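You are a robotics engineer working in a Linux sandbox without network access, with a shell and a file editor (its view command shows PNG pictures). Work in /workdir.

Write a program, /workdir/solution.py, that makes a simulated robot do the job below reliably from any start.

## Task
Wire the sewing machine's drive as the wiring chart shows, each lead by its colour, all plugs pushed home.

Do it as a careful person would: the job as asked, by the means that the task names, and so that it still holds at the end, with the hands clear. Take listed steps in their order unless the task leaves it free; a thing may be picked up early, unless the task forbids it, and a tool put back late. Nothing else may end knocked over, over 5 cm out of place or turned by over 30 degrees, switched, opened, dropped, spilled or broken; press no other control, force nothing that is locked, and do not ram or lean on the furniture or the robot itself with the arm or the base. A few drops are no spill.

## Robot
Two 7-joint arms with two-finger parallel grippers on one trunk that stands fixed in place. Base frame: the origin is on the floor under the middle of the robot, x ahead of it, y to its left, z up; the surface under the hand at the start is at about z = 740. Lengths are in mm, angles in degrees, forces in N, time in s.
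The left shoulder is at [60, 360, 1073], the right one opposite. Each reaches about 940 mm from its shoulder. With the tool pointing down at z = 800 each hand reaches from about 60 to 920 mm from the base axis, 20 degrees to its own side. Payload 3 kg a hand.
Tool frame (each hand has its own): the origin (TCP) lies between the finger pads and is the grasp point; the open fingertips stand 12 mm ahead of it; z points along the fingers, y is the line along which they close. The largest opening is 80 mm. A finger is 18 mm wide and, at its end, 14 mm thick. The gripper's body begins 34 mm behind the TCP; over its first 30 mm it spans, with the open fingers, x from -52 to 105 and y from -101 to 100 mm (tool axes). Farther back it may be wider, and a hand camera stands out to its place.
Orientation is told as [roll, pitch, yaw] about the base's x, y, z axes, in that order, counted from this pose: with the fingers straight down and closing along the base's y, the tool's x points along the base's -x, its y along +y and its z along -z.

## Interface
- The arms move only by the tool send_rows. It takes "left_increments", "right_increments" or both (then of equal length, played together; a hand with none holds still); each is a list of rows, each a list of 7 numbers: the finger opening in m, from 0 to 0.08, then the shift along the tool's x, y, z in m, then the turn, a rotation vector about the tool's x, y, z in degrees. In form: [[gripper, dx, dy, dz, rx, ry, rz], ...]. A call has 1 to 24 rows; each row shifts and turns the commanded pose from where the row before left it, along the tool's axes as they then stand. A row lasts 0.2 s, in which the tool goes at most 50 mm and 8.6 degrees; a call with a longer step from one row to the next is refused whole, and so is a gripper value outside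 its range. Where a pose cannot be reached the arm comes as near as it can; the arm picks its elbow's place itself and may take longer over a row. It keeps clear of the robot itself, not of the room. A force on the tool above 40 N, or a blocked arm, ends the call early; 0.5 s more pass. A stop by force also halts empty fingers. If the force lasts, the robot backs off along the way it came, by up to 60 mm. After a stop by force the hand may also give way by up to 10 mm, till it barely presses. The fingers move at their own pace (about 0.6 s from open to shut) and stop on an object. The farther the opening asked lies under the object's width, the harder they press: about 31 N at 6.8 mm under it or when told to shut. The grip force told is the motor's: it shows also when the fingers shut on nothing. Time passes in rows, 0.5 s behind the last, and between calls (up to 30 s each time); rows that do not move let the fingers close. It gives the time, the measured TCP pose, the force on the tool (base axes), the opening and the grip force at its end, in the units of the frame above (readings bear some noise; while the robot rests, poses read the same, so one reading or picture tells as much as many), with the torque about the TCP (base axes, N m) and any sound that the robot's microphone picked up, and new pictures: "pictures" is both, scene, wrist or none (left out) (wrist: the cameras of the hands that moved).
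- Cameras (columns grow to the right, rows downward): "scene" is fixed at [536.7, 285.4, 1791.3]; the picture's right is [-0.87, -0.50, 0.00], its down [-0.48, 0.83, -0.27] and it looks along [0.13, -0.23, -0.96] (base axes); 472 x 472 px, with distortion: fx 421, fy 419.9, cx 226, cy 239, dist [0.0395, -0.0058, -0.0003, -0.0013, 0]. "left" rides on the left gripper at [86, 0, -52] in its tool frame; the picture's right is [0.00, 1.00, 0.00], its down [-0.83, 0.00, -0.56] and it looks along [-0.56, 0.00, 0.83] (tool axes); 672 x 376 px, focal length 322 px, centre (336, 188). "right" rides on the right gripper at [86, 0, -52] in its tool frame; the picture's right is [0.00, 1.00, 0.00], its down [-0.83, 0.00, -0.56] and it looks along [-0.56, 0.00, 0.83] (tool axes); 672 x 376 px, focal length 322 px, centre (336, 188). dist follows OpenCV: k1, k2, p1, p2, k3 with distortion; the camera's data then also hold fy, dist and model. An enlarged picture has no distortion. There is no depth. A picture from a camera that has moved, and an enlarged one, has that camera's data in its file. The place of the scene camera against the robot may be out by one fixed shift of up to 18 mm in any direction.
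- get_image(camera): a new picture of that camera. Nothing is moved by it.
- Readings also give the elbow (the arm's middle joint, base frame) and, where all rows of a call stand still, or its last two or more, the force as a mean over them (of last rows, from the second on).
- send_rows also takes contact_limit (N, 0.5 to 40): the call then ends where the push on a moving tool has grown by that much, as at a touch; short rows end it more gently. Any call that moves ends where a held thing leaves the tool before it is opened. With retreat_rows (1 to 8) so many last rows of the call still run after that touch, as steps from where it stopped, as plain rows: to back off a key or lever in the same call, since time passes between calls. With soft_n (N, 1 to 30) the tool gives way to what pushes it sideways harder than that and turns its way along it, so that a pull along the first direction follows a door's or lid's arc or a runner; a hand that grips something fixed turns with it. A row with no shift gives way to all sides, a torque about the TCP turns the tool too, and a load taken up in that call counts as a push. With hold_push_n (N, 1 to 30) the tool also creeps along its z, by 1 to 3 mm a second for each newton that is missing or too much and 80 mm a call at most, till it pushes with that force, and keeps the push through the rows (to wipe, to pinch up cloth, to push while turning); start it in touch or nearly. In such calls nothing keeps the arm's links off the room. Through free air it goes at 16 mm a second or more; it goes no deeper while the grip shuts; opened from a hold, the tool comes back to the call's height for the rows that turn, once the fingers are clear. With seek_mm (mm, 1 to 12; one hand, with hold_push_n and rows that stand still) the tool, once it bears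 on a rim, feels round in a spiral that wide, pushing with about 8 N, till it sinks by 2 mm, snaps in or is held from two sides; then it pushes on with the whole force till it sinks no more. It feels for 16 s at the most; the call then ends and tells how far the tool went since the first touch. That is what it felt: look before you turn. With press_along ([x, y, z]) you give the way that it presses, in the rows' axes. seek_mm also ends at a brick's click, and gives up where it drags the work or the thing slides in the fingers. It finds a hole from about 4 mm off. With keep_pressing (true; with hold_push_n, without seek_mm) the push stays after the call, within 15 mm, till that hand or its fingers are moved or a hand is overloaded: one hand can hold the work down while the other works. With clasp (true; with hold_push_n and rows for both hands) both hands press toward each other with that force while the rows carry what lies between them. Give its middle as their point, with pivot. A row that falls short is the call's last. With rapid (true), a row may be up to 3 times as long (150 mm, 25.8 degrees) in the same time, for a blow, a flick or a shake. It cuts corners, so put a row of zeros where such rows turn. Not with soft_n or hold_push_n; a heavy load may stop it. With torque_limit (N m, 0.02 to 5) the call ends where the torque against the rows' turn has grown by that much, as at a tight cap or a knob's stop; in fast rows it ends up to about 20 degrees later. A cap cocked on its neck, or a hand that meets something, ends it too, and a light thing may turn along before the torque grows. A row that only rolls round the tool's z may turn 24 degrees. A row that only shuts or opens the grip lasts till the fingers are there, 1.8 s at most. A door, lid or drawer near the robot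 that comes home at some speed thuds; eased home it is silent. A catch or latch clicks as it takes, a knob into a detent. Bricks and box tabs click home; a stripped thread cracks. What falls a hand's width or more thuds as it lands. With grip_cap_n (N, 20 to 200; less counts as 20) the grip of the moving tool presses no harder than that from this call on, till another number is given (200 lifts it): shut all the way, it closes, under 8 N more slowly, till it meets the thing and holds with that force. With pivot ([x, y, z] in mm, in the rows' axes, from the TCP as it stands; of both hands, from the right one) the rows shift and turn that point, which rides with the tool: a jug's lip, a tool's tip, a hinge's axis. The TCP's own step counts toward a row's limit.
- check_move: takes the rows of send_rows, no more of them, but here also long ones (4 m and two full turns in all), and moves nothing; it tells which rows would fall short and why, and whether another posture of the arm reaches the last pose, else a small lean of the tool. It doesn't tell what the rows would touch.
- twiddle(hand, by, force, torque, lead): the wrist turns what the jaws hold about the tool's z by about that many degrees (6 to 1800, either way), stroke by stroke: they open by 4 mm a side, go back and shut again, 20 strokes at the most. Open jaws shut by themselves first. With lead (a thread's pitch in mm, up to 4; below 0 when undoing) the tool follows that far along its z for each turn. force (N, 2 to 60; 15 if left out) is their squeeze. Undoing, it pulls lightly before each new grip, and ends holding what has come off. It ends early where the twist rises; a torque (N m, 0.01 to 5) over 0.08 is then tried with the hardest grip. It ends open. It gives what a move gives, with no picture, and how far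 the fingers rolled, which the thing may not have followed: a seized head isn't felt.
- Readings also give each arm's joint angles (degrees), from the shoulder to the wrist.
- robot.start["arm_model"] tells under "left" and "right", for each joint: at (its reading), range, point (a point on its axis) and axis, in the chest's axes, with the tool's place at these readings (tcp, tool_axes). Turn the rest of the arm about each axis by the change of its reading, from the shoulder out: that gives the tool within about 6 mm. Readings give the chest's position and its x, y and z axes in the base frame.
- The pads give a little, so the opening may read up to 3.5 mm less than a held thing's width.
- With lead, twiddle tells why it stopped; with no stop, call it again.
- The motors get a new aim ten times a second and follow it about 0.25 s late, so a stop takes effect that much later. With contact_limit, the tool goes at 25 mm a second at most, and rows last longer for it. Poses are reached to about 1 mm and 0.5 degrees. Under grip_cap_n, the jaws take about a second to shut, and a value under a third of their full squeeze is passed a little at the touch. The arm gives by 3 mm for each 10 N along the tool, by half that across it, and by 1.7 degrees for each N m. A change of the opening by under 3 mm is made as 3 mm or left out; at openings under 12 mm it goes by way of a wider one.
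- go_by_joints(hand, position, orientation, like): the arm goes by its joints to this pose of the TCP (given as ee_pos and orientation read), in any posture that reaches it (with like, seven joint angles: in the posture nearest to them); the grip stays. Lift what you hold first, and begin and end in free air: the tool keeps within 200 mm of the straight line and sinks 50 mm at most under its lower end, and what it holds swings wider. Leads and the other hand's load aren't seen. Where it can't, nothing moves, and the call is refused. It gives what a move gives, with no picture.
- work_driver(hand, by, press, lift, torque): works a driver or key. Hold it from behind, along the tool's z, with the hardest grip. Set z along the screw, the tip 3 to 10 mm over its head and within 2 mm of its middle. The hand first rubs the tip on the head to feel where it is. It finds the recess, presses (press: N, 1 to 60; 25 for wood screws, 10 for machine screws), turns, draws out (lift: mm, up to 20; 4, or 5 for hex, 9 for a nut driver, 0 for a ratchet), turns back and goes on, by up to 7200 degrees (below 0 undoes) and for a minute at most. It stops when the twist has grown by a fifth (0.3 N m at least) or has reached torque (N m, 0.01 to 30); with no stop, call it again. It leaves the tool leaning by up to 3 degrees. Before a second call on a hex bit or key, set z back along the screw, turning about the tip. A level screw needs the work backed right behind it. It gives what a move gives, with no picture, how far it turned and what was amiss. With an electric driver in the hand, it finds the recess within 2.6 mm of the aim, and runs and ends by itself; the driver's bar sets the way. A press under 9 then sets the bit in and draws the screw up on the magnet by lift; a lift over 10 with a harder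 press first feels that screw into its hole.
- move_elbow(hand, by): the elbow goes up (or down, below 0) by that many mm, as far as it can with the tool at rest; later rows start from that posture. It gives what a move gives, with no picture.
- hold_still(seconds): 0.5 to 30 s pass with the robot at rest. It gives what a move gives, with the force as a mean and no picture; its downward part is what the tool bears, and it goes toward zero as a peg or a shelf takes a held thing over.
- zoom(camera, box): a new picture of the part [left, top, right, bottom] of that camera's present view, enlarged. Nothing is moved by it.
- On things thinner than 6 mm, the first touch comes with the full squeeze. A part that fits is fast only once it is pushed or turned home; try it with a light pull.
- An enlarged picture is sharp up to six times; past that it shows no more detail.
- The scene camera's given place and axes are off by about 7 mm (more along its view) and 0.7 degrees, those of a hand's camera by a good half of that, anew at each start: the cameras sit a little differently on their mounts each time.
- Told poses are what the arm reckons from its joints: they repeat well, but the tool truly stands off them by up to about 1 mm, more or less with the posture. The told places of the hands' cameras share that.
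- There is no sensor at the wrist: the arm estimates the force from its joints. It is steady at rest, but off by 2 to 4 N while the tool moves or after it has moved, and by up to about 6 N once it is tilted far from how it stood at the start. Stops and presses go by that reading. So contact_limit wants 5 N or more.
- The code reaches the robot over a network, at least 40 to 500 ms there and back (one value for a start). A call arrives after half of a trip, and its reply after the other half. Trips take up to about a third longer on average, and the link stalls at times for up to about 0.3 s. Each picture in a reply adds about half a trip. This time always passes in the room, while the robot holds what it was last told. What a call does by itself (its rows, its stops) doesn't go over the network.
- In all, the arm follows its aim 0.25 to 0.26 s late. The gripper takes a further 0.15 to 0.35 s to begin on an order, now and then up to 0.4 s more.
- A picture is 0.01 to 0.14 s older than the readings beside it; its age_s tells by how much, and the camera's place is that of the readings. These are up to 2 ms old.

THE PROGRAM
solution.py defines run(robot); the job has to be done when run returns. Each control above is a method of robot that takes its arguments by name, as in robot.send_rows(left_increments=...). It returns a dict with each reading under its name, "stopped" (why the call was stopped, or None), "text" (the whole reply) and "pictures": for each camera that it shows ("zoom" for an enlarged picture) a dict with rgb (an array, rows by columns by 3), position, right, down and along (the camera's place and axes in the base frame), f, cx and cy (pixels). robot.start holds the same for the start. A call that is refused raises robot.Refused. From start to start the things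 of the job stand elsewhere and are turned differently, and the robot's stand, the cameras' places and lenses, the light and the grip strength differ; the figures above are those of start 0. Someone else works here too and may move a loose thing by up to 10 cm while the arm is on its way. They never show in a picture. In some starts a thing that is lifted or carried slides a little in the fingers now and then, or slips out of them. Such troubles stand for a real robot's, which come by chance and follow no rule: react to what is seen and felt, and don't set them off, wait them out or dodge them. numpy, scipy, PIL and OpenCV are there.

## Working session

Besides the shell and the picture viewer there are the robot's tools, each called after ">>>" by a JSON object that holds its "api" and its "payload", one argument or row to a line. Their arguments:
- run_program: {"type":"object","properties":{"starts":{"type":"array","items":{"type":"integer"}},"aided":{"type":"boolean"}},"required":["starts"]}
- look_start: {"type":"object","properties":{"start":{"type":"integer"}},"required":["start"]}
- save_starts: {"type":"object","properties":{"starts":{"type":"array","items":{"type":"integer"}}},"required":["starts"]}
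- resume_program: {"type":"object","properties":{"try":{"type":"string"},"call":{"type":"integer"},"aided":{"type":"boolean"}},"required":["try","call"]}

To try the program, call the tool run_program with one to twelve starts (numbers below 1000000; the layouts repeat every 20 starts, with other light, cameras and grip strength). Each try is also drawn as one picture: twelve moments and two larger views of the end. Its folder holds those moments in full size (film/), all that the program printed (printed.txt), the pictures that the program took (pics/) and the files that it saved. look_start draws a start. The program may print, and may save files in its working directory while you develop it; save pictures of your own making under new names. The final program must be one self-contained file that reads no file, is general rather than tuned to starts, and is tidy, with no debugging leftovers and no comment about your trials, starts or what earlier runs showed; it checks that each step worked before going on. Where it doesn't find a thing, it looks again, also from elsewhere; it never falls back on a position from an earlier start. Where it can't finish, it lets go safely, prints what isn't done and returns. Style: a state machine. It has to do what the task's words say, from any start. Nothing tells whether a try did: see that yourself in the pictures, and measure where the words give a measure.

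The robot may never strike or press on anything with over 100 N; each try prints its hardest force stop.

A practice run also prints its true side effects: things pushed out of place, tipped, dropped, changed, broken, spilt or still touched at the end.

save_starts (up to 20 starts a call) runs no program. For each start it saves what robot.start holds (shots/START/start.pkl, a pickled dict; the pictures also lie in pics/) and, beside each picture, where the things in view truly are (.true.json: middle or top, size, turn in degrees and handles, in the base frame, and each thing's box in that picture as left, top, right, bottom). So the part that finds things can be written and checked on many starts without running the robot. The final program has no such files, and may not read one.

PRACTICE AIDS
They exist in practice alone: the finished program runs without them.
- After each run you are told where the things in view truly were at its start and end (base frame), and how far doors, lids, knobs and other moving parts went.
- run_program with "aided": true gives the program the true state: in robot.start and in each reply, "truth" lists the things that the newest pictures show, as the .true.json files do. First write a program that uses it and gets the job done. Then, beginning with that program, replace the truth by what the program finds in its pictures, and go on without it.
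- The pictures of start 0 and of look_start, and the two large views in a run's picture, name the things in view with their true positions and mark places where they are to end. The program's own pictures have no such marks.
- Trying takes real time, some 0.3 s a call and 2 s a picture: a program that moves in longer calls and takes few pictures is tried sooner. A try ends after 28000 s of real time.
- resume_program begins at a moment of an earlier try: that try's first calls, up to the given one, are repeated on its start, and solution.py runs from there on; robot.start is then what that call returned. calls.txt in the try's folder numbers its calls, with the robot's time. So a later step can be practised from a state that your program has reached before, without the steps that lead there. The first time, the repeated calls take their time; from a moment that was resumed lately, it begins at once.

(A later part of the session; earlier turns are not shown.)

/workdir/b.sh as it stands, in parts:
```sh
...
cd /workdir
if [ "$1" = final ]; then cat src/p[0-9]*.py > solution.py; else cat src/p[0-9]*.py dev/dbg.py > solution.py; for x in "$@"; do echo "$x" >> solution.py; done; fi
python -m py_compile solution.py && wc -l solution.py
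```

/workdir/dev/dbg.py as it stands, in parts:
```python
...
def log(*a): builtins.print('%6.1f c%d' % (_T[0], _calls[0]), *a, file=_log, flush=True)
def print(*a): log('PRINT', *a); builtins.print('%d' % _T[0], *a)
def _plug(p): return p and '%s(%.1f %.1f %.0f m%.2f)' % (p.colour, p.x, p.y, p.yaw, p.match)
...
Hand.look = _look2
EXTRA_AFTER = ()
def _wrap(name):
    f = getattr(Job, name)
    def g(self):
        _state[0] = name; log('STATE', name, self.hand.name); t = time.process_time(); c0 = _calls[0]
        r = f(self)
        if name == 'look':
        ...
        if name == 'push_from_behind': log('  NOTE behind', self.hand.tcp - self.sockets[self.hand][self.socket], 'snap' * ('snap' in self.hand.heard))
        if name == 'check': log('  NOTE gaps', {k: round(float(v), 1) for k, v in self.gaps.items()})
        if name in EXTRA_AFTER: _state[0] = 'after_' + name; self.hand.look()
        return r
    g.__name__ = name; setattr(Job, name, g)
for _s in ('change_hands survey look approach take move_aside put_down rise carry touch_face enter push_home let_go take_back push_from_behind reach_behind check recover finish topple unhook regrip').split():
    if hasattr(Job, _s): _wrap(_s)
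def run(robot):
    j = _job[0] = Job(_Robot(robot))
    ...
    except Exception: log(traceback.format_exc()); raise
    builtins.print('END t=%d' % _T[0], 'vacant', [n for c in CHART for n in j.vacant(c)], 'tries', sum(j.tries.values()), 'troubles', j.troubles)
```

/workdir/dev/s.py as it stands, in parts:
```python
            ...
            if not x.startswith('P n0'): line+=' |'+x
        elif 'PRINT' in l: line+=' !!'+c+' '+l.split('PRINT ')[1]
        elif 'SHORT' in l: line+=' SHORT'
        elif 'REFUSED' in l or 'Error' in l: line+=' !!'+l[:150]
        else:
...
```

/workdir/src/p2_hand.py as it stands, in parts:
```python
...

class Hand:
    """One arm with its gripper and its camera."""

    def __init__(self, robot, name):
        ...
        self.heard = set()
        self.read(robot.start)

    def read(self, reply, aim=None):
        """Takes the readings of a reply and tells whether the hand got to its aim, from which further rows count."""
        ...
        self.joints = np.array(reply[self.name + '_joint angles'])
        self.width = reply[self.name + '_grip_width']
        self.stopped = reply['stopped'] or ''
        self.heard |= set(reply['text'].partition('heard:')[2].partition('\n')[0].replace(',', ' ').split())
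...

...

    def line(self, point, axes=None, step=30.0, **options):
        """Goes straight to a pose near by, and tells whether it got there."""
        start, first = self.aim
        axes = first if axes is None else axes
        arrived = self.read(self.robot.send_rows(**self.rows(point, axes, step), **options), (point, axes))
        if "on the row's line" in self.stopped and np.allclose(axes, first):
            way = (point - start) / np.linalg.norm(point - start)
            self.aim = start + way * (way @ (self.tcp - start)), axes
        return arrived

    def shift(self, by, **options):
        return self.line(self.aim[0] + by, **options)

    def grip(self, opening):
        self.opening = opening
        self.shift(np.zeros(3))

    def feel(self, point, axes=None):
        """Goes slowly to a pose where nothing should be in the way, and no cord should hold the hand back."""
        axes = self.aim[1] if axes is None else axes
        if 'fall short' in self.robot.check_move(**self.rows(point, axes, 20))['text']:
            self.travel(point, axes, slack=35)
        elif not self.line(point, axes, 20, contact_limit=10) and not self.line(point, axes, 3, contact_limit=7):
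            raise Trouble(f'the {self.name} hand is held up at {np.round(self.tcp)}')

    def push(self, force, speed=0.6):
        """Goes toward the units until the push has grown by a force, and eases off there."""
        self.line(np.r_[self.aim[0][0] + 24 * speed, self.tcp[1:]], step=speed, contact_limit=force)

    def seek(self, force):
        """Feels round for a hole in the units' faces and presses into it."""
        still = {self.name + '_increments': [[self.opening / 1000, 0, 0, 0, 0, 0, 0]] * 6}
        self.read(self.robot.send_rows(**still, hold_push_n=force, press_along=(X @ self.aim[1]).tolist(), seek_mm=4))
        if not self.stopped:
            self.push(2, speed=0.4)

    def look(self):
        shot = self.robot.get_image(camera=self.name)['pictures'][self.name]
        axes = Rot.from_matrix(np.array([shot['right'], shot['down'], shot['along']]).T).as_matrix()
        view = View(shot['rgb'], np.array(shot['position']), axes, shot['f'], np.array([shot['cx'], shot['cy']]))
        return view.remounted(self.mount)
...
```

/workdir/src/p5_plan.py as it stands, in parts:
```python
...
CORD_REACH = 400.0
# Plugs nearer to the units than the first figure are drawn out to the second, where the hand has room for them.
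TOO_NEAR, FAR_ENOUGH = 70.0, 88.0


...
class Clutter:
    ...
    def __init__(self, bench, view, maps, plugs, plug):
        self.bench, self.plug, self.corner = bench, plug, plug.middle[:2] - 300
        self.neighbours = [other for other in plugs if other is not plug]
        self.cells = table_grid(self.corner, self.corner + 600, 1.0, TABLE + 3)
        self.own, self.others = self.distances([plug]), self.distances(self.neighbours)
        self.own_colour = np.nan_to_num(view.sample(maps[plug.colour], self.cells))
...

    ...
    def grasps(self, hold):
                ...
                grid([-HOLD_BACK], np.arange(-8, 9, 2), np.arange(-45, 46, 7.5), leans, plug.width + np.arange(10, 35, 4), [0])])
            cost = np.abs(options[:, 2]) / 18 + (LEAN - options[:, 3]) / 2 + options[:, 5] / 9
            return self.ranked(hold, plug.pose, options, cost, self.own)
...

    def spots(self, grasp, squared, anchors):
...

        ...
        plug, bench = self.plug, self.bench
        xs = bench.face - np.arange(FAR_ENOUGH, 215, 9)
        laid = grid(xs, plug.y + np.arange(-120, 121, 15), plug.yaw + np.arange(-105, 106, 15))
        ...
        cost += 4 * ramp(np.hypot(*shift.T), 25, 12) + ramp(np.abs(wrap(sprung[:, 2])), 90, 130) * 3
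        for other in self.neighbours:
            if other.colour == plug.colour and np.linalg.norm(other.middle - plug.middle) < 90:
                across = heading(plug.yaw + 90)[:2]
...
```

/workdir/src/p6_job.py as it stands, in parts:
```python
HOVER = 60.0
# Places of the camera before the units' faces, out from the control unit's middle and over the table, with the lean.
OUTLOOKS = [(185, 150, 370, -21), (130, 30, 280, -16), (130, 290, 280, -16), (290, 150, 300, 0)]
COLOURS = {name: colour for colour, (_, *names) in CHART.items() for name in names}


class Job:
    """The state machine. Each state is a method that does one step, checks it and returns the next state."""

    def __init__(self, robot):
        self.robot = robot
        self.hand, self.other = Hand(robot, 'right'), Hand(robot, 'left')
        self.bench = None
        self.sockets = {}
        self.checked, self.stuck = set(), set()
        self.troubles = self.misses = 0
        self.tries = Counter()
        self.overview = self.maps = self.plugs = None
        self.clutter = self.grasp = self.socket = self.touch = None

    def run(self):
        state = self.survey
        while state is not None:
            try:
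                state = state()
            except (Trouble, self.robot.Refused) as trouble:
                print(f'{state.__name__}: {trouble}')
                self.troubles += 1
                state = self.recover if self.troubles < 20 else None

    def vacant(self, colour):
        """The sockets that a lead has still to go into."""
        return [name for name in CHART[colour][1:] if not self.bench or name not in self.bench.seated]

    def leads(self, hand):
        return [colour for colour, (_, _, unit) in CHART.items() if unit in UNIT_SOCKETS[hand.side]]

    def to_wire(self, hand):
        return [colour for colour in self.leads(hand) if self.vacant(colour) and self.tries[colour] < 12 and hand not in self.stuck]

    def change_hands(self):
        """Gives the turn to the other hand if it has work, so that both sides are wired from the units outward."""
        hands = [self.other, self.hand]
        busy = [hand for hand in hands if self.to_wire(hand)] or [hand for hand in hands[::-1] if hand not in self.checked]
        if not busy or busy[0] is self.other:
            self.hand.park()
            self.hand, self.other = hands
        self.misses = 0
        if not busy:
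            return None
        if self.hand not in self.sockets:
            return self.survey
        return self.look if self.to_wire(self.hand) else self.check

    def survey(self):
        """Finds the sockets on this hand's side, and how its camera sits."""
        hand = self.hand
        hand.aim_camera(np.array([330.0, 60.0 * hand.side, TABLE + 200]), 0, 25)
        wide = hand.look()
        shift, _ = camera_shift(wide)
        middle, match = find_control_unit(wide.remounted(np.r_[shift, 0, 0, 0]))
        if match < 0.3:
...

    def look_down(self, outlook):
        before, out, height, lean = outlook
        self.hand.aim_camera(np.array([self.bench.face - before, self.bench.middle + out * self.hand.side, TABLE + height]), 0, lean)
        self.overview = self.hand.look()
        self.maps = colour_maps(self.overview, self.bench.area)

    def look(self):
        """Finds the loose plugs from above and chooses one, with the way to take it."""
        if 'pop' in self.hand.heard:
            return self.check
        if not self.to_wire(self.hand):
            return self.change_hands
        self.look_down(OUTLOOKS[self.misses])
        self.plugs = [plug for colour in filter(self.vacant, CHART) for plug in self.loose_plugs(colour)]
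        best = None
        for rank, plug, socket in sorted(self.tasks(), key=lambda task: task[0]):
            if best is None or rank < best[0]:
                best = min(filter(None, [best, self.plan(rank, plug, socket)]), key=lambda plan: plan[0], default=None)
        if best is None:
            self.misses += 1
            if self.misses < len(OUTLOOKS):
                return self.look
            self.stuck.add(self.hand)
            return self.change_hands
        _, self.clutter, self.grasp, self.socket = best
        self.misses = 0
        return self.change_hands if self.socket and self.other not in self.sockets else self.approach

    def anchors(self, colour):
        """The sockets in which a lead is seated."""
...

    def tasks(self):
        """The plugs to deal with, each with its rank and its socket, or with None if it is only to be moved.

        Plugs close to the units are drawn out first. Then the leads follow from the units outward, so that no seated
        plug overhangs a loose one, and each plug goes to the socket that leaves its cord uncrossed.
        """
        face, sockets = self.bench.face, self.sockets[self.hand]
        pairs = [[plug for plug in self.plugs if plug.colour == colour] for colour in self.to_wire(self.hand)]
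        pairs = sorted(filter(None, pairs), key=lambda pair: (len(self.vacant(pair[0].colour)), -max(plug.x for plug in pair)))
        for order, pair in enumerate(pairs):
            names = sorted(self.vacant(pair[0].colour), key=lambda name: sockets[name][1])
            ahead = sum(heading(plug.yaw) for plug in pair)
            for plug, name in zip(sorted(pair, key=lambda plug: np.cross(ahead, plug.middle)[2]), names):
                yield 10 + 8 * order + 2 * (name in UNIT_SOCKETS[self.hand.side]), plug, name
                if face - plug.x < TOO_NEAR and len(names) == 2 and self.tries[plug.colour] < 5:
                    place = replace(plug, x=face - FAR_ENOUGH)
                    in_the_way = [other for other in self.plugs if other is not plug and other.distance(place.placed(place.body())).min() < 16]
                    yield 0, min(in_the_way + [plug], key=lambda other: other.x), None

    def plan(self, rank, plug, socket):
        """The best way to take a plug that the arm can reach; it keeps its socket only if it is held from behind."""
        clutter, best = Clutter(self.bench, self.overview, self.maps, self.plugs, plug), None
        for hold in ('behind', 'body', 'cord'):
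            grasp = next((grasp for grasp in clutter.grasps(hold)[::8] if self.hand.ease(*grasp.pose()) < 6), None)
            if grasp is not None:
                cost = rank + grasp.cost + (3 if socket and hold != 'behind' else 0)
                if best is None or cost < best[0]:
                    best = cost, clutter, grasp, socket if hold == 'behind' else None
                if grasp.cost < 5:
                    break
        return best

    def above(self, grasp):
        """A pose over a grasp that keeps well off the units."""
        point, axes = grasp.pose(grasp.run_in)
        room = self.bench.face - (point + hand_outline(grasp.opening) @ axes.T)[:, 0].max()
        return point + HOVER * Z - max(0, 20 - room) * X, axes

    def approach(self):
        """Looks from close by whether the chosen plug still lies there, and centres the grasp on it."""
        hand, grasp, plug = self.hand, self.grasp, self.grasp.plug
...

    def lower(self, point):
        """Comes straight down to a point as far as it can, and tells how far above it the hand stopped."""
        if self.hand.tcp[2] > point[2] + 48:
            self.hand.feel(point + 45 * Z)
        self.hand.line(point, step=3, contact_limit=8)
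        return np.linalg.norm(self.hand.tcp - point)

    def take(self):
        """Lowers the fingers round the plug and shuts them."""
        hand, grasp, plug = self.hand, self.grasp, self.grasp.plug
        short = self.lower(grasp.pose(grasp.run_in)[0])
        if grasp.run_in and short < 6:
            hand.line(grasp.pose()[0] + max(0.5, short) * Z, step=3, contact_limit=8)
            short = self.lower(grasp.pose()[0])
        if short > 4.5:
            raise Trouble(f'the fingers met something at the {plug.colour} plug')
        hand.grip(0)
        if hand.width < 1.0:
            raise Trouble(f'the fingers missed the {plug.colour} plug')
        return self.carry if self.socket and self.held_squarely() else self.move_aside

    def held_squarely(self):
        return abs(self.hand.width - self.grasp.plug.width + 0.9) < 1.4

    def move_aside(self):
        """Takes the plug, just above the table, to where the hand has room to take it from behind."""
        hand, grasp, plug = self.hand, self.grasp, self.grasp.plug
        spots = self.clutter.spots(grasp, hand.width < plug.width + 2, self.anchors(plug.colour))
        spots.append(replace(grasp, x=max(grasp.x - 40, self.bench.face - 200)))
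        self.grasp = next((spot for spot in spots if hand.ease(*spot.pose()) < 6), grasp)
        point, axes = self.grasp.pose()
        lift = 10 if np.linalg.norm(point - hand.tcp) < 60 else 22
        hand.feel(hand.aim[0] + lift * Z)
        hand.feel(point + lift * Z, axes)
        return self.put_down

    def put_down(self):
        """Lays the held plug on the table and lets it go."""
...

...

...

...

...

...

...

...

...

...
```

View /workdir/v/m.png

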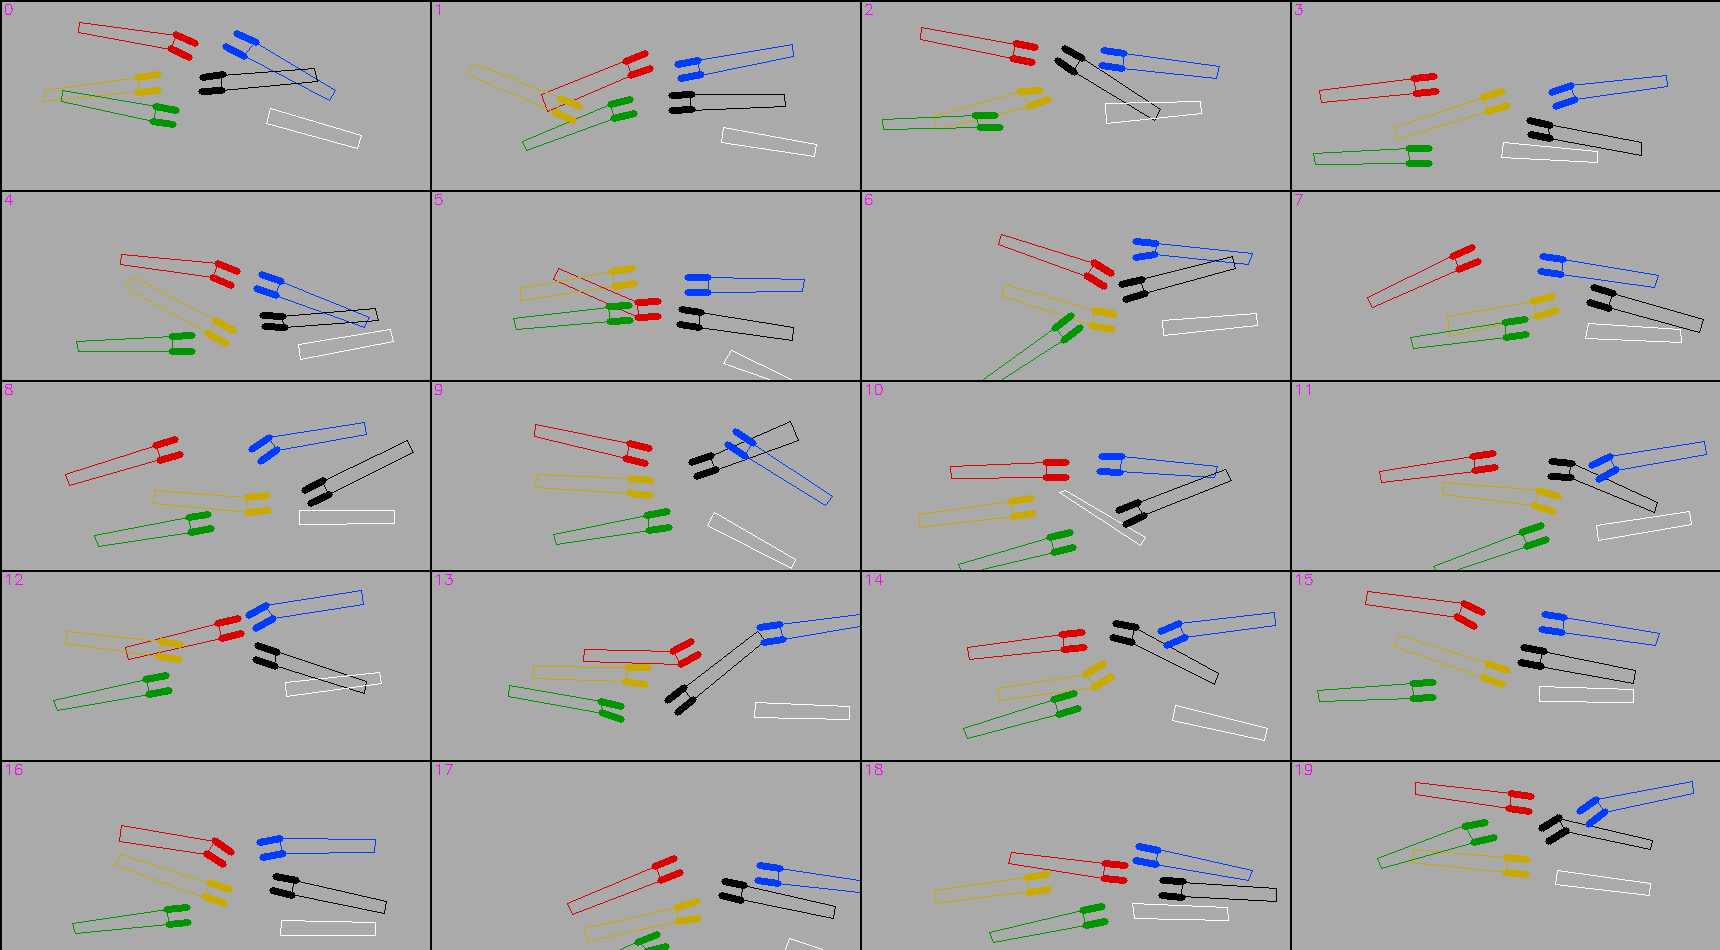

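```bash
cd /workdir && mkdir -p v/src016 && cp src/*.py v/src016/ && grep -h -o -E "heard: [a-z, ]+" runs/01[1-6]_*/log.txt | sort | uniq -c; grep -h -o -E "stopped in row [0-9]+ of [0-9]+[^|]*" runs/016_*/log.txt | sed -E 's/[0-9]+/N/g' | sort | uniq -c | sort -rn | head; grep -h "cpu" runs/016_*/log.txt | sed -E 's/.*cpu //' | sort -n | awk '{a[NR]=$1} END {print a[1], a[int(NR/2)], a[NR]}'; cat dev/t_plan.py | head -40
```

```text
      5 heard: pop
      1 heard: pop, pop, thud
    154 heard: snap
      5 heard: thud
      1 heard: thud, thud
0.0 1.4 2.9
__name__='x'
exec(open('dev/t_plug.py').read())
for k in range(10):
    for n,cols in (('r',('black','blue','white')),('l',('yellow','red','green'))):
        S,m=cal[k,n]; v=load(f'runs/011_start{k}/{n}_over.pkl').remounted(m); B=Bench(S['1']-97.5*Y)
        t=time.time(); maps=colour_maps(v,B.area)
        plugs=[p for c in CHART for p in find_plugs(v,maps,B.area,c)[:2] if p.match>.4]; out=[]
        for p in plugs:
            if p.colour in cols:
                C=Clutter(B,v,maps,plugs,p); g=C.grasps(True)
                if g: g=g[0]; out.append('%s T%.1f'%(p.colour[:3],g.cost))
                else:
                    g=C.grasps(False)
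                    if g:
                        g=g[0]; sp=C.spots(g)
                        out.append('%s(%d,%d) R%.1f[s%d l%d o%d]->%s'%(p.colour[:3],B.face-p.x,p.yaw,g.cost,g.skew,g.lean,g.opening,'(%d,%+d,%d)'%(B.face-sp[0].x,sp[0].y-p.y,sp[0].yaw) if sp else None))
                    else: out.append('%s(%d,%d) NONE'%(p.colour[:3],B.face-p.x,p.yaw))
        print(k,n,' '.join(out),'%.1fs'%(time.time()-t))
```

```bash
cd /workdir && python - <<'E'
import re
def sub(path, a, b):
    s=open(path).read(); assert s.count(a)==1,(path,a,s.count(a)); open(path,'w').write(s.replace(a,b))
def between(path, a, b, new):
    s=open(path).read(); i=s.index(a); j=s.index(b,i) if b else len(s); open(path,'w').write(s[:i]+new+s[j:])
H='src/p2_hand.py'
sub(H,"        self.width = reply[self.name + '_grip_width']\n","        self.width, self.force = reply[self.name + '_grip_width'], np.array(reply[self.name + '_ft_force'])\n")
sub(H,"        self.read(robot.start)\n","        self.read(robot.start)\n        self.rest = self.force\n")
between(H,"    def line(self","    def seek(",'''    def line(self, point, axes=None, step=30.0, **options):
        """Goes straight to a pose near by, and tells whether it got there."""
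        axes = self.aim[1] if axes is None else axes
        return self.read(self.robot.send_rows(**self.rows(point, axes, step), **options), (point, axes))

    def shift(self, by, **options):
        return self.line(self.aim[0] + by, **options)

    def grip(self, opening):
        self.opening = opening
        self.shift(np.zeros(3))

    def shut(self, width):
        """Shuts the fingers slowly down to the width of what they should meet, and then with all their force."""
        rows = [[opening / 1000, 0, 0, 0, 0, 0, 0] for opening in [*np.arange(self.opening - 4, width - 4, -4.0).tolist(), 0]]
        self.opening = 0
        self.read(self.robot.send_rows(**{self.name + '_increments': rows}), self.aim)
        if self.stopped:
            raise Trouble(f'the {self.name} fingers were stopped as they shut')

    def feel(self, point, axes=None):
        """Goes slowly to a pose where nothing should be in the way, and no cord should hold the hand back."""
        axes = self.aim[1] if axes is None else axes
        if 'fall short' in self.robot.check_move(**self.rows(point, axes, 20))['text']:
            self.shift(max(0, TABLE + 60 - self.tcp[2]) * Z, step=5, contact_limit=10)
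            self.travel(np.maximum(point, [-np.inf, -np.inf, TABLE + 60]), axes, slack=35)
        for step, limit in (20, 10), (3, 7):
            if self.line(point, axes, step, contact_limit=limit):
                return
            self.aim = self.tcp, self.axes
        raise Trouble(f'the {self.name} hand is held up at {np.round(self.tcp)}')

    def push(self, force, speed):
        """Goes toward the units until the push has grown by a force, and eases off there."""
        self.line(np.r_[self.aim[0][0] + 24 * speed, self.tcp[1:]], step=speed, contact_limit=force)

    def press(self, force, farthest):
        """Presses toward the units until a snap is heard, giving way sideways, and wiggling once the force is reached."""
        wiggles = [Z, -Z, -Z, Z, Y, -Y, -Y, Y]
        for _ in range(24):
            load = self.force - self.rest
            if 'snap' in self.heard or self.tcp[0] > farthest or not wiggles:
                break
            ahead = np.clip((force + load[0]) / STIFFNESS, -1, 2.5)
            self.shift(ahead * X + (np.clip(load / 6, -1, 1) * (Y + Z) if ahead > 0.6 else 1.2 * wiggles.pop(0)))
            if self.stopped:
                return
        self.shift(min(0, (self.force - self.rest)[0] + 5) / STIFFNESS * X)

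''')
sub(H,"class Hand:\n","# The force that bends the arm back by a millimetre as it pushes toward the units.\nSTIFFNESS = 3.3\n\n\nclass Hand:\n")

P='src/p5_plan.py'
sub(P,"""# Plugs nearer to the units than the first figure are drawn out to the second, where the hand has room for them.
TOO_NEAR, FAR_ENOUGH = 70.0, 88.0
""","""# At this distance from the units the hand has room to take a plug however it lies.
FAR_ENOUGH = 105.0
""")
sub(P,"""        self.neighbours = [other for other in plugs if other is not plug]
""","""        self.neighbours = [other for other in plugs if other is not plug]
        self.reserved = []
""")
sub(P,"""            cost = np.abs(options[:, 2]) / 18 + (LEAN""","""            options[:, 0] += (options[:, 2] / 17) ** 2
            cost = np.abs(options[:, 2]) / 18 + (LEAN""")
between(P,"        xs = bench.face - np.arange(FAR","        for other in self.neighbours:\n            if other.colour",'''        laid = grid(bench.face - np.arange(90, 230, 9), plug.y + np.arange(-120, 121, 15), plug.yaw + np.arange(-105, 106, 15))
        shift, swing = laid[:, :2] - plug.middle[:2], laid[:, 2] - plug.yaw
        sprung = laid - (laid - plug.pose) * [0.15, 0.15, 0.8]
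        ahead, aside = grid(np.linspace(-30, 26, 15), [-8, 0, 8]).T
        taken = np.minimum(self.others, self.distances(self.reserved) - 10)
        plug_room = np.minimum(*(self.under(taken, poses, ahead, aside).min(1) for poses in (laid, sprung)))
        cost = 8 * self.under(self.cords * (self.own > 25), laid, ahead, aside).mean(1) + 6 * ramp(plug_room, 18, 6)
        cost += np.hypot(*shift.T) / 40 + np.abs(shift @ heading(plug.yaw)[:2]) / 50 + np.abs(swing) / 30
        cost += 4 * ramp(np.hypot(*shift.T), 25, 12)
''')

J='src/p6_job.py'
between(J,"HOVER = 60.0","    def vacant(",'''HOVER = 60.0
# Places of the camera before the units' faces, out from the control unit's middle and over the table, with the lean.
OUTLOOKS = [(185, 150, 370, -21), (170, 20, 290, -16), (170, 290, 290, -16), (290, 150, 300, 0)]
# Places of the camera for a first sight of the units: ahead of the robot and out to the hand's side.
STANDPOINTS = [(330, 60), (380, 0), (290, 130), (420, 90)]
COLOURS = {name: colour for colour, (_, *names) in CHART.items() for name in names}


@dataclass
class Plan:
    """What to do next: a grasp, and the socket for the plug, or None if it is only to be moved."""
    cost: float
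    clutter: Clutter
    grasp: Grasp
    socket: str


class Job:
    """The state machine. Each state is a method that does one step, checks it and returns the next state."""

    def __init__(self, robot):
        self.robot = robot
        self.hand, self.other = Hand(robot, 'right'), Hand(robot, 'left')
        self.bench = None
        self.sockets = {}
        self.checked, self.stuck, self.not_snapped = set(), set(), set()
        self.troubles = self.misses = 0
        self.tries = Counter()
        self.overview = self.maps = self.plugs = None
        self.clutter = self.grasp = self.socket = self.touch = None

    def run(self):
        state = self.survey
        while state is not None:
            try:
                state = state()
            except (Trouble, self.robot.Refused) as trouble:
                print(f'{state.__name__}: {trouble}')
                self.troubles += 1
                state = self.recover if self.troubles < 30 else self.finish

''')
sub(J,"self.tries[colour] < 12","self.tries[colour] < 16")
between(J,"    def change_hands(","        wide = hand.look()",'''    def change_hands(self):
        """Gives the turn to the other hand if it has work, so that both sides are wired from the units outward."""
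        hands = [self.other, self.hand]
        busy = [hand for hand in hands if self.to_wire(hand)] or [hand for hand in hands[::-1] if hand not in self.checked]
        if not busy:
            return self.finish
        if busy[0] is self.other:
            self.hand.park()
            self.hand, self.other = hands
        self.misses = 0
        if self.hand not in self.sockets:
            return self.survey
        return self.look if self.to_wire(self.hand) else self.check

    def survey(self):
        """Finds the sockets on this hand's side, and how its camera sits."""
        hand = self.hand
        ahead, out = STANDPOINTS[self.tries[hand] % len(STANDPOINTS)]
        self.tries[hand] += 1
        hand.aim_camera(np.array([ahead, out * hand.side, TABLE + 200]), 0, 25)
''')
between(J,"    def look_down(","    def anchors(",'''    def look_down(self, outlook):
        """Takes a picture of the table from above, if the camera can get to that place."""
        before, out, height, lean = outlook
        try:
            self.hand.aim_camera(np.array([self.bench.face - before, self.bench.middle + out * self.hand.side, TABLE + height]), 0, lean)
        except Trouble:
            return False
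        self.overview = self.hand.look()
        self.maps = colour_maps(self.overview, self.bench.area)
        return True

    def look(self):
        """Finds the loose plugs from above and chooses one, with the way to take it."""
        if 'pop' in self.hand.heard:
            return self.check
        if not self.to_wire(self.hand):
            return self.change_hands
        plan = self.look_down(OUTLOOKS[self.misses]) and self.choose()
        if plan:
            self.clutter, self.grasp, self.socket, self.misses = plan.clutter, plan.grasp, plan.socket, 0
            return self.approach
        self.misses += 1
        if self.misses < len(OUTLOOKS):
            return self.look
        self.stuck.add(self.hand)
        return self.change_hands

''')
between(J,"    def tasks(","    def above(",'''    def tasks(self):
        """The loose plugs on this hand's side, each with its rank and the socket that leaves its cord uncrossed.

        The plugs nearest to the units come first, so that no seated plug overhangs a loose one. Near the units a lead
        is begun at its outer socket, since the other way round its cord would push its second plug against them.
        """
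        face, sockets = self.bench.face, self.sockets[self.hand]
        for colour in self.to_wire(self.hand):
            pair = [plug for plug in self.plugs if plug.colour == colour]
            names = sorted(self.vacant(colour), key=lambda name: sockets[name][1])
            ahead = sum(heading(plug.yaw) for plug in pair)
            for plug, name in zip(sorted(pair, key=lambda plug: np.cross(ahead, plug.middle)[2]), names):
                rank = 60 * ramp(face - plug.x, 50, 110) + (face - plug.x) / 20 + 15 * (len(pair) < len(names))
                if len(names) == 1:
                    rank = min(rank, 40)
                elif name not in UNIT_SOCKETS[self.hand.side]:
                    rank += 14 * ramp(face - max(each.x for each in pair), 170, 100) - 4
                yield rank, plug, name

    def choose(self):
        """The best plan for what the overview shows."""
        self.plugs = [plug for colour in filter(self.vacant, CHART) for plug in self.loose_plugs(colour)]
        best = None
        for rank, plug, socket in sorted(self.tasks(), key=lambda task: task[0]):
            if best and rank > best.cost:
                break
            plan = self.plan(plug, socket)
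            if not (plan and plan.socket):
                plan = self.make_room(plug) or plan
            if plan and (not best or rank + plan.cost < best.cost):
                best = replace(plan, cost=rank + plan.cost)
        return best

    def plan(self, plug, socket):
        """The best way to take a plug that the arm can reach; it keeps its socket only if it is held from behind."""
        clutter, best = Clutter(self.bench, self.overview, self.maps, self.plugs, plug), None
        for hold in ('behind', 'body', 'cord'):
            grasp = next((grasp for grasp in clutter.grasps(hold)[::8] if self.hand.ease(*grasp.pose()) < 6), None)
            if grasp is not None:
                cost = grasp.cost + (4 if socket and hold != 'behind' else 0)
                if best is None or cost < best.cost:
                    best = Plan(cost, clutter, grasp, socket if hold == 'behind' else None)
                if grasp.cost < 5:
                    break
        return best

    def make_room(self, plug):
        """A plan to move away the plug that hems one near the units in, if there is one."""
        face = self.bench.face
        if face - plug.x > FAR_ENOUGH or self.tries[plug.colour] > 4:
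            return None
        places = [plug, replace(plug, x=face - FAR_ENOUGH)]
        for other in sorted(self.plugs, key=lambda other: -other.x):
            gaps = [other.distance(place.placed(place.body())).min() for place in places]
            if other.x < plug.x and (gaps[0] < 24 or gaps[1] < 8):
                plan = self.plan(other, None)
                if plan:
                    plan.clutter.reserved = places
                    return replace(plan, cost=plan.cost + 6)
        return None

''')
between(J,"    def lower(","    def held_squarely(",'''    def lower(self, point):
        """Comes straight down to a point, or to just over what is in the way, and tells how far off it stopped."""
        hand = self.hand
        if hand.tcp[2] > point[2] + 48:
            hand.feel(point + 45 * Z)
        hand.line(point, step=3, contact_limit=8)
        short = np.linalg.norm(hand.tcp - point)
        if hand.stopped:
            hand.shift(0.8 * Z)
        return short

    def take(self):
        """Lowers the fingers round the plug and shuts them."""
        hand, grasp, plug = self.hand, self.grasp, self.grasp.plug
        short = self.lower(grasp.pose(grasp.run_in)[0])
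        if grasp.run_in and short < 6:
            hand.line(grasp.pose()[0] + max(0.5, short) * Z, step=3, contact_limit=8)
            short = self.lower(grasp.pose()[0])
        if short > 4.5:
            raise Trouble(f'the fingers met something at the {plug.colour} plug')
        hand.shut(plug.width if grasp.hold != 'cord' else 8)
        if hand.width < 1.0:
            raise Trouble(f'the fingers missed the {plug.colour} plug')
        if self.socket and self.held_squarely():
            return self.carry
        on_its_side = plug.kind == 'flat' and abs(hand.width - BODY_SIZES['flat'][1] + 0.5) < 1.0
        return self.topple if self.socket and on_its_side and self.tries['topple', plug.colour] < 6 else self.move_aside

    def topple(self):
        """Rolls a flat plug that lies on its side, by taking it with the hand tilted one way and tilting it the other."""
        hand, grasp = self.hand, self.grasp
        self.tries['topple', grasp.plug.colour] += 1
        way = (-1) ** self.tries['topple', grasp.plug.colour]
        first, last = [(np.r_[hand.tcp[:2], TABLE + height], turn(heading(grasp.yaw), np.radians(way * tilt))[0] @ tool_axes(grasp.yaw, 10))
                       for tilt, height in ((-17, 22), (24, 26))]
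        for point, axes in first, last:
            if clearance(point + hand_outline(26) @ axes.T, self.bench.obstacles()[1:]).min() < 3:
                return self.move_aside
        hand.grip(24)
        hand.feel(*first)
        hand.shut(14)
        hand.feel(*last)
        hand.grip(28)
        hand.feel(grasp.pose()[0] + 10 * Z, grasp.pose()[1])
        self.grasp = replace(grasp, run_in=0)
        return self.take

''')
between(J,"        done = self.socket and not","    def before_socket(",'''        seated, self.socket = self.socket, None
        return self.change_hands if seated and 'pop' not in hand.heard else self.look

''')
between(J,"        hand.shift(-3 * X)\n","    def depth(",'''        hand.shift(-5 * X)
        hand.line(self.touch - 5 * X, step=4)
        hand.shift(2.5 * X)
        hand.rest = hand.force
        return self.enter

''')
between(J,"    def push_home(","    def take_back(",'''    def push_home(self):
        """Presses the plug home, and lets it go."""
        hand = self.hand
        hand.press(28, self.bench.face - 17)
        hand.grip(self.grasp.plug.width + 6)
        self.bench.seated[self.socket] = self.sockets[hand][self.socket]
        self.bench.failed.clear()
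        return self.rise if 'snap' in hand.heard else self.push_from_behind

''')
between(J,"        for force in (5, 22, 32):","    def check(",'''        hand.shift(2 * X)
        hand.rest = hand.force
        hand.press(32, home[0] + 4)
        hand.grip(20)
        if 'snap' in hand.heard:
            self.not_snapped.discard(self.socket)
        elif not self.tries[self.socket]:
            self.not_snapped.add(self.socket)
        return self.rise

''')
between(J,"    def check(","    def reach_behind(",'''    def gaps(self):
        """How far each plug on this hand's side stands proud, from several places if in doubt; infinite if it is gone."""
        sockets = self.sockets[self.hand]
        gaps = {name: np.inf for name in self.bench.seated if COLOURS[name] in self.leads(self.hand)}
        for outlook in OUTLOOKS[:3]:
            if any(gap > PROUD for gap in gaps.values()) and self.look_down(outlook):
                for name in gaps:
                    plug = fit_seated(self.overview, self.maps, COLOURS[name], sockets[name])
                    if plug.match > 0.25:
                        gaps[name] = min(gaps[name], sockets[name][0] - BODY_END - plug.x)
        return gaps

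    def check(self):
        """Looks whether the plugs on this hand's side sit home."""
        self.hand.heard.discard('pop')
        gaps = self.gaps()
        for name, gap in gaps.items():
            if gap == np.inf:
                del self.bench.seated[name]
                self.not_snapped.discard(name)
        for name, gap in gaps.items():
            if gap < np.inf and (gap > PROUD or name in self.not_snapped) and self.tries[name] < 2:
                self.tries[name] += 1
                self.socket = name
                return self.reach_behind
        self.checked.add(self.hand)
        return self.look

''')
sub(J,"HOVER = 60.0\n","HOVER = 60.0\nPROUD = 2.5\n")
between(J,"    def recover(","def run(robot)",'''    def let_go(self):
        """Lays down whatever is held."""
        hand = self.hand
        self.socket = None
        if hand.opening < 5 and hand.width > 1:
            hand.line(np.r_[min(hand.tcp[0], self.bench.face - 110), hand.aim[0][1:]], step=5, contact_limit=8)
            hand.line(np.r_[hand.aim[0][:2], TABLE + 17], step=5, contact_limit=8)
        if hand.opening < 12:
            hand.grip(min(80, hand.width + 9))

    def recover(self):
        """Gets the hand empty and clear after a step has failed."""
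        if self.hand not in self.sockets:
            return self.survey
        self.let_go()
        return self.rise if self.hand.tcp[2] < TABLE + 230 else self.look

    def finish(self):
        """Leaves the hand empty and clear, and tells what is not done."""
        try:
            self.let_go()
            self.hand.shift(max(0, TABLE + 240 - self.hand.tcp[2]) * Z, contact_limit=15)
            self.hand.park()
        except (Trouble, self.robot.Refused) as trouble:
            print(f'finish: {trouble}')
        for colour in CHART:
            for name in self.vacant(colour):
                print(f'not done: the {colour} lead is not in the socket {name}')
        for name in self.not_snapped:
            print(f'not done: the plug in the socket {name} has not snapped home')


''')
D='dev/dbg.py'
sub(D,"        if name == 'check': log('  NOTE gaps', {k: round(float(v), 1) for k, v in self.gaps.items()})\n","        if name == 'topple': log('  NOTE topple', r.__name__)\n")
sub(D,"EXTRA_AFTER = ()\n","""EXTRA_AFTER = ()
_gaps = Job.gaps
def _gaps2(self):
    g = _gaps(self); log('  NOTE gaps', ' '.join('%s:%.1f' % (k[:3], v) for k, v in g.items())); return g
Job.gaps = _gaps2
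""")
sub(D,"push_home let_go take_back","push_home take_back")
sub(D,"'tries', sum(j.tries.values())","'tries', sum(j.tries[c] for c in CHART)")
sub(D,"def print(*a): log('PRINT', *a); builtins.print('%d' % _T[0], *a)","def print(*a): log('PRINT', *a)")
sub('dev/s.py',"line+=' !!'+c+' '+l.split('PRINT ')[1]","line+=' !!'+c+' '+re.sub(r'the (left|right) hand is held up at .*','HELD',l.split('PRINT ')[1]).replace('the fingers met something at the ','met ').replace('plug is not where it was seen','moved')")
sub('dev/s.py',"'REFUSED' in l or 'Error' in l: line+=' !!'+l[:150]","'REFUSED' in l: line+=' REF'\n        elif 'Error' in l: line+=' !!'+l[:150]")
E
./b.sh && python -m pyflakes solution.py 2>/dev/null | head
```

```text
1370 solution.py
```

>>> {"api": "run_program", "payload": {
  "starts": [0,2,3,4,5,6]
}}

```text
start 0: the program ran to its end; ended at 1325 s after 781 calls; force stops 1, the hardest at 49 N; side effects: drive black lead is still touched; picture: runs/018_start0/film.png
truly, at the start (base frame, mm): red lead middle [710.0, 291.0, 743.0]; red plug middle [697.0, 145.0, 749.0], turned -23.0 degrees; red plug middle [664.0, 159.0, 749.0], turned -23.0 degrees; yellow lead middle [574.0, 377.0, 744.0]; yellow plug middle [609.0, 234.0, 747.0], turned 8.0 degrees; yellow plug middle [573.0, 235.0, 747.0], turned 5.0 degrees; green lead middle [541.0, 336.0, 743.0]; green plug middle [532.0, 192.0, 747.0], turned -9.0 degrees; green plug middle [497.0, 199.0, 747.0], turned -9.0 degrees; blue lead middle [617.0, -113.0, 744.0]; blue plug middle [700.0, 0.0, 747.0], turned -24.0 degrees; blue plug middle [668.0, 28.0, 747.0], turned -28.0 degrees; black lead middle [601.0, -60.0, 744.0]; black plug middle [609.0, 80.0, 746.0], turned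 6.0 degrees; black plug middle [573.0, 81.0, 746.0], turned 1.0 degrees; white lead middle [481.0, -168.0, 743.0]
truly, at the end (base frame, mm): red lead middle [651.0, 219.0, 764.0]; red plug middle [732.0, 355.0, 774.0], turned 90.0 degrees; red plug middle [732.0, 159.0, 774.0], turned -92.0 degrees; yellow lead middle [630.0, 198.0, 766.0]; yellow plug middle [731.0, 295.0, 774.0], turned 89.0 degrees; yellow plug middle [732.0, 198.0, 774.0], turned 89.0 degrees; green lead middle [583.0, 152.0, 752.0]; green plug middle [684.0, 93.0, 749.0], turned 61.0 degrees; green plug middle [731.0, 119.0, 774.0], turned 92.0 degrees; blue lead middle [596.0, -42.0, 752.0]; blue plug middle [732.0, -96.0, 774.0], turned -90.0 degrees; blue plug middle [732.0, 42.0, 774.0], turned -89.0 degrees; black lead middle [654.0, 4.0, 822.0]; black plug middle [730.0, -196.0, 774.0], turned -95.0 degrees; black plug middle [727.0, 83.0, 778.0], turned -97.0 degrees; white lead middle [468.0, -36.0, 742.0]
END t=1325 vacant ['treadle', '6', 'lamp'] tries 23 troubles 30

start 2: the program ran to its end; ended at 1405 s after 707 calls; force stops 0; side effects: none; picture: runs/018_start2/film.png
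truly, at the start (base frame, mm): red lead middle [691.0, 337.0, 743.0]; red plug middle [681.0, 193.0, 749.0], turned -11.0 degrees; red plug middle [645.0, 200.0, 749.0], turned -11.0 degrees; yellow lead middle [527.0, 310.0, 743.0]; yellow plug middle [573.0, 182.0, 747.0], turned 2.0 degrees; yellow plug middle [544.0, 162.0, 747.0], turned 20.0 degrees; green lead middle [501.0, 427.0, 745.0]; green plug middle [515.0, 290.0, 747.0], turned -2.0 degrees; green plug middle [487.0, 278.0, 747.0], turned 1.0 degrees; blue lead middle [631.0, -158.0, 743.0]; blue plug middle [666.0, -18.0, 747.0], turned -7.0 degrees; blue plug middle [631.0, -14.0, 747.0], turned -7.0 degrees; black lead middle [573.0, -32.0, 743.0]; black plug middle [662.0, 79.0, 746.0], turned -28.0 degrees; black plug middle [631.0, 97.0, 746.0], turned -34.0 degrees; white lead middle [526.0, -119.0, 744.0]
truly, at the end (base frame, mm): red lead middle [601.0, 310.0, 751.0]; red plug middle [731.0, 405.0, 774.0], turned 91.0 degrees; red plug middle [732.0, 209.0, 774.0], turned 89.0 degrees; yellow lead middle [656.0, 377.0, 766.0]; yellow plug middle [732.0, 346.0, 774.0], turned 90.0 degrees; yellow plug middle [732.0, 248.0, 774.0], turned 88.0 degrees; green lead middle [629.0, 338.0, 764.0]; green plug middle [732.0, 515.0, 775.0], turned 90.0 degrees; green plug middle [732.0, 170.0, 774.0], turned 89.0 degrees; blue lead middle [594.0, 17.0, 752.0]; blue plug middle [732.0, -46.0, 774.0], turned -90.0 degrees; blue plug middle [732.0, 92.0, 774.0], turned -90.0 degrees; black lead middle [608.0, -18.0, 755.0]; black plug middle [730.0, -147.0, 774.0], turned -91.0 degrees; black plug middle [731.0, 131.0, 774.0], turned -90.0 degrees; white lead middle [614.0, -89.0, 765.0]
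END t=1405 vacant [] tries 20 troubles 3

start 3: the program ran to its end; ended at 957 s after 597 calls; force stops 1, the hardest at 57 N; side effects: drive blue lead is still touched; picture: runs/018_start3/film.png
truly, at the start (base frame, mm): red lead middle [573.0, 408.0, 743.0]; red plug middle [606.0, 267.0, 749.0], turned 6.0 degrees; red plug middle [570.0, 264.0, 749.0], turned 6.0 degrees; yellow lead middle [505.0, 235.0, 743.0]; yellow plug middle [565.0, 104.0, 747.0], turned 17.0 degrees; yellow plug middle [531.0, 93.0, 747.0], turned 17.0 degrees; green lead middle [415.0, 423.0, 743.0]; green plug middle [437.0, 280.0, 747.0], turned 1.0 degrees; green plug middle [401.0, 279.0, 747.0], turned 1.0 degrees; blue lead middle [585.0, -205.0, 743.0]; blue plug middle [578.0, -59.0, 747.0], turned 19.0 degrees; blue plug middle [544.0, -70.0, 747.0], turned 19.0 degrees; black lead middle [451.0, -147.0, 744.0]; black plug middle [498.0, -8.0, 746.0], turned -14.0 degrees; black plug middle [465.0, -10.0, 746.0], turned -12.0 degrees; white lead middle [423.0, -38.0, 743.0]
truly, at the end (base frame, mm): red lead middle [498.0, 251.0, 759.0]; red plug middle [632.0, 159.0, 774.0], turned 90.0 degrees; yellow lead middle [590.0, 72.0, 765.0]; yellow plug middle [637.0, -15.0, 747.0], turned 0.0 degrees; yellow plug middle [632.0, 198.0, 774.0], turned 90.0 degrees; green lead middle [393.0, 335.0, 743.0]; green plug middle [464.0, 225.0, 747.0], turned 9.0 degrees; green plug middle [453.0, 197.0, 747.0], turned 35.0 degrees; blue lead middle [559.0, -104.0, 851.0]; blue plug middle [631.0, -98.0, 775.0], turned -87.0 degrees; blue plug middle [632.0, 41.0, 775.0], turned -87.0 degrees; black lead middle [480.0, -206.0, 748.0]; black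 plug middle [512.0, -61.0, 747.0], turned -20.0 degrees; black plug middle [631.0, -198.0, 773.0], turned -89.0 degrees; white lead middle [596.0, -156.0, 768.0]; white plug middle [630.0, -284.0, 774.0], turned -91.0 degrees
END t=956 vacant ['encoder', '3', 'treadle', '4'] tries 18 troubles 30

start 4: the program ran to its end; ended at 1022 s after 568 calls; force stops 0; side effects: none; picture: runs/018_start4/film.png
truly, at the start (base frame, mm): red lead middle [614.0, 191.0, 743.0]; red plug middle [606.0, 45.0, 749.0], turned -22.0 degrees; red plug middle [572.0, 58.0, 749.0], turned -21.0 degrees; yellow lead middle [521.0, 187.0, 743.0]; yellow plug middle [468.0, 53.0, 747.0], turned -29.0 degrees; yellow plug middle [436.0, 70.0, 747.0], turned -29.0 degrees; green lead middle [421.0, 296.0, 743.0]; green plug middle [442.0, 154.0, 747.0], turned 1.0 degrees; green plug middle [406.0, 153.0, 747.0], turned 1.0 degrees; blue lead middle [514.0, -188.0, 744.0]; blue plug middle [581.0, -60.0, 747.0], turned -20.0 degrees; blue plug middle [548.0, -48.0, 747.0], turned -20.0 degrees; black lead middle [482.0, -206.0, 745.0]; black plug middle [491.0, -63.0, 746.0], turned -3.0 degrees; black plug middle [464.0, -68.0, 746.0], turned -3.0 degrees; white lead middle [425.0, -244.0, 743.0]
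truly, at the end (base frame, mm): red lead middle [523.0, 211.0, 753.0]; red plug middle [632.0, 305.0, 774.0], turned 90.0 degrees; red plug middle [632.0, 109.0, 774.0], turned 89.0 degrees; yellow lead middle [500.0, 219.0, 753.0]; yellow plug middle [632.0, 245.0, 774.0], turned 91.0 degrees; yellow plug middle [632.0, 147.0, 774.0], turned 90.0 degrees; green lead middle [582.0, 190.0, 777.0]; green plug middle [632.0, 414.0, 774.0], turned 92.0 degrees; green plug middle [632.0, 69.0, 774.0], turned 91.0 degrees; blue lead middle [548.0, -31.0, 757.0]; blue plug middle [632.0, -147.0, 774.0], turned -89.0 degrees; blue plug middle [632.0, -8.0, 774.0], turned -91.0 degrees; black lead middle [578.0, -68.0, 775.0]; black plug middle [630.0, -247.0, 774.0], turned -94.0 degrees; black plug middle [630.0, 30.0, 774.0], turned -89.0 degrees; white lead middle [383.0, -228.0, 743.0]
END t=1022 vacant ['6', 'lamp'] tries 17 troubles 30

start 5: the program ran to its end; ended at 1039 s after 589 calls; force stops 1, the hardest at 47 N; side effects: drive yellow lead is still touched; picture: runs/018_start5/film.png
truly, at the start (base frame, mm): red lead middle [556.0, 190.0, 748.0]; red plug middle [524.0, 68.0, 749.0], turned 3.0 degrees; red plug middle [488.0, 67.0, 749.0], turned 3.0 degrees; yellow lead middle [559.0, 268.0, 743.0]; yellow plug middle [599.0, 129.0, 747.0], turned 9.0 degrees; yellow plug middle [563.0, 124.0, 747.0], turned 9.0 degrees; green lead middle [482.0, 279.0, 743.0]; green plug middle [514.0, 138.0, 747.0], turned 5.0 degrees; green plug middle [478.0, 135.0, 747.0], turned 5.0 degrees; blue lead middle [563.0, -194.0, 743.0]; blue plug middle [582.0, -51.0, 747.0], turned 0.0 degrees; blue plug middle [546.0, -51.0, 747.0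], turned 0.0 degrees; black lead middle [463.0, -173.0, 743.0]; black plug middle [502.0, -36.0, 746.0], turned -9.0 degrees; black plug middle [466.0, -31.0, 746.0], turned -9.0 degrees; white lead middle [344.0, -228.0, 728.0]
truly, at the end (base frame, mm): red lead middle [373.0, 140.0, 745.0]; red plug middle [412.0, 16.0, 749.0], turned 32.0 degrees; red plug middle [388.0, 3.0, 749.0], turned 37.0 degrees; yellow lead middle [585.0, 277.0, 859.0]; yellow plug middle [631.0, 246.0, 775.0], turned 87.0 degrees; yellow plug middle [631.0, 149.0, 775.0], turned 87.0 degrees; green lead middle [548.0, 265.0, 813.0]; green plug middle [632.0, 414.0, 774.0], turned 92.0 degrees; green plug middle [476.0, 92.0, 747.0], turned -27.0 degrees; blue lead middle [498.0, -107.0, 756.0]; blue plug middle [631.0, -147.0, 774.0], turned -89.0 degrees; blue plug middle [631.0, -9.0, 774.0], turned -87.0 degrees; black lead middle [510.0, -110.0, 753.0]; black plug middle [631.0, -248.0, 774.0], turned -91.0 degrees; black plug middle [630.0, 31.0, 774.0], turned -90.0 degrees; white lead middle [369.0, -202.0, 741.0]
END t=1038 vacant ['2', 'power', '3', '6', 'lamp'] tries 17 troubles 30

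start 6: the program ran to its end; ended at 1806 s after 1049 calls; force stops 0; side effects: none; picture: runs/018_start6/film.png
truly, at the start (base frame, mm): red lead middle [640.0, 150.0, 743.0]; red plug middle [604.0, 9.0, 749.0], turned -30.0 degrees; red plug middle [573.0, 27.0, 749.0], turned -30.0 degrees; yellow lead middle [525.0, 142.0, 743.0]; yellow plug middle [498.0, 5.0, 747.0], turned -11.0 degrees; yellow plug middle [462.0, 11.0, 747.0], turned -11.0 degrees; green lead middle [381.0, 206.0, 724.0]; green plug middle [476.0, 103.0, 747.0], turned 37.0 degrees; green plug middle [447.0, 82.0, 747.0], turned 36.0 degrees; blue lead middle [641.0, -236.0, 744.0]; blue plug middle [665.0, -95.0, 747.0], turned -4.0 degrees; blue plug middle [633.0, -93.0, 747.0], turned 8.0 degrees; black lead middle [591.0, -202.0, 744.0]; black plug middle [572.0, -61.0, 746.0], turned 14.0 degrees; black plug middle [537.0, -69.0, 746.0], turned 16.0 degrees; white lead middle [472.0, -253.0, 743.0]
truly, at the end (base frame, mm): red lead middle [569.0, 178.0, 757.0]; red plug middle [682.0, 255.0, 774.0], turned 90.0 degrees; red plug middle [682.0, 59.0, 774.0], turned 89.0 degrees; yellow lead middle [564.0, 181.0, 753.0]; yellow plug middle [682.0, 195.0, 774.0], turned 90.0 degrees; yellow plug middle [682.0, 98.0, 774.0], turned 90.0 degrees; green lead middle [379.0, 202.0, 719.0]; green plug middle [474.0, 103.0, 748.0], turned 41.0 degrees; green plug middle [447.0, 82.0, 747.0], turned 36.0 degrees; blue lead middle [616.0, -179.0, 756.0]; blue plug middle [681.0, -196.0, 773.0], turned -93.0 degrees; blue plug middle [477.0, -116.0, 748.0], turned 106.0 degrees; black lead middle [618.0, -184.0, 763.0]; black plug middle [681.0, -298.0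, 774.0], turned -90.0 degrees; black plug middle [680.0, -20.0, 773.0], turned 93.0 degrees; white lead middle [605.0, -250.0, 759.0]
END t=1805 vacant ['3', 'treadle', '5'] tries 46 troubles 19
```

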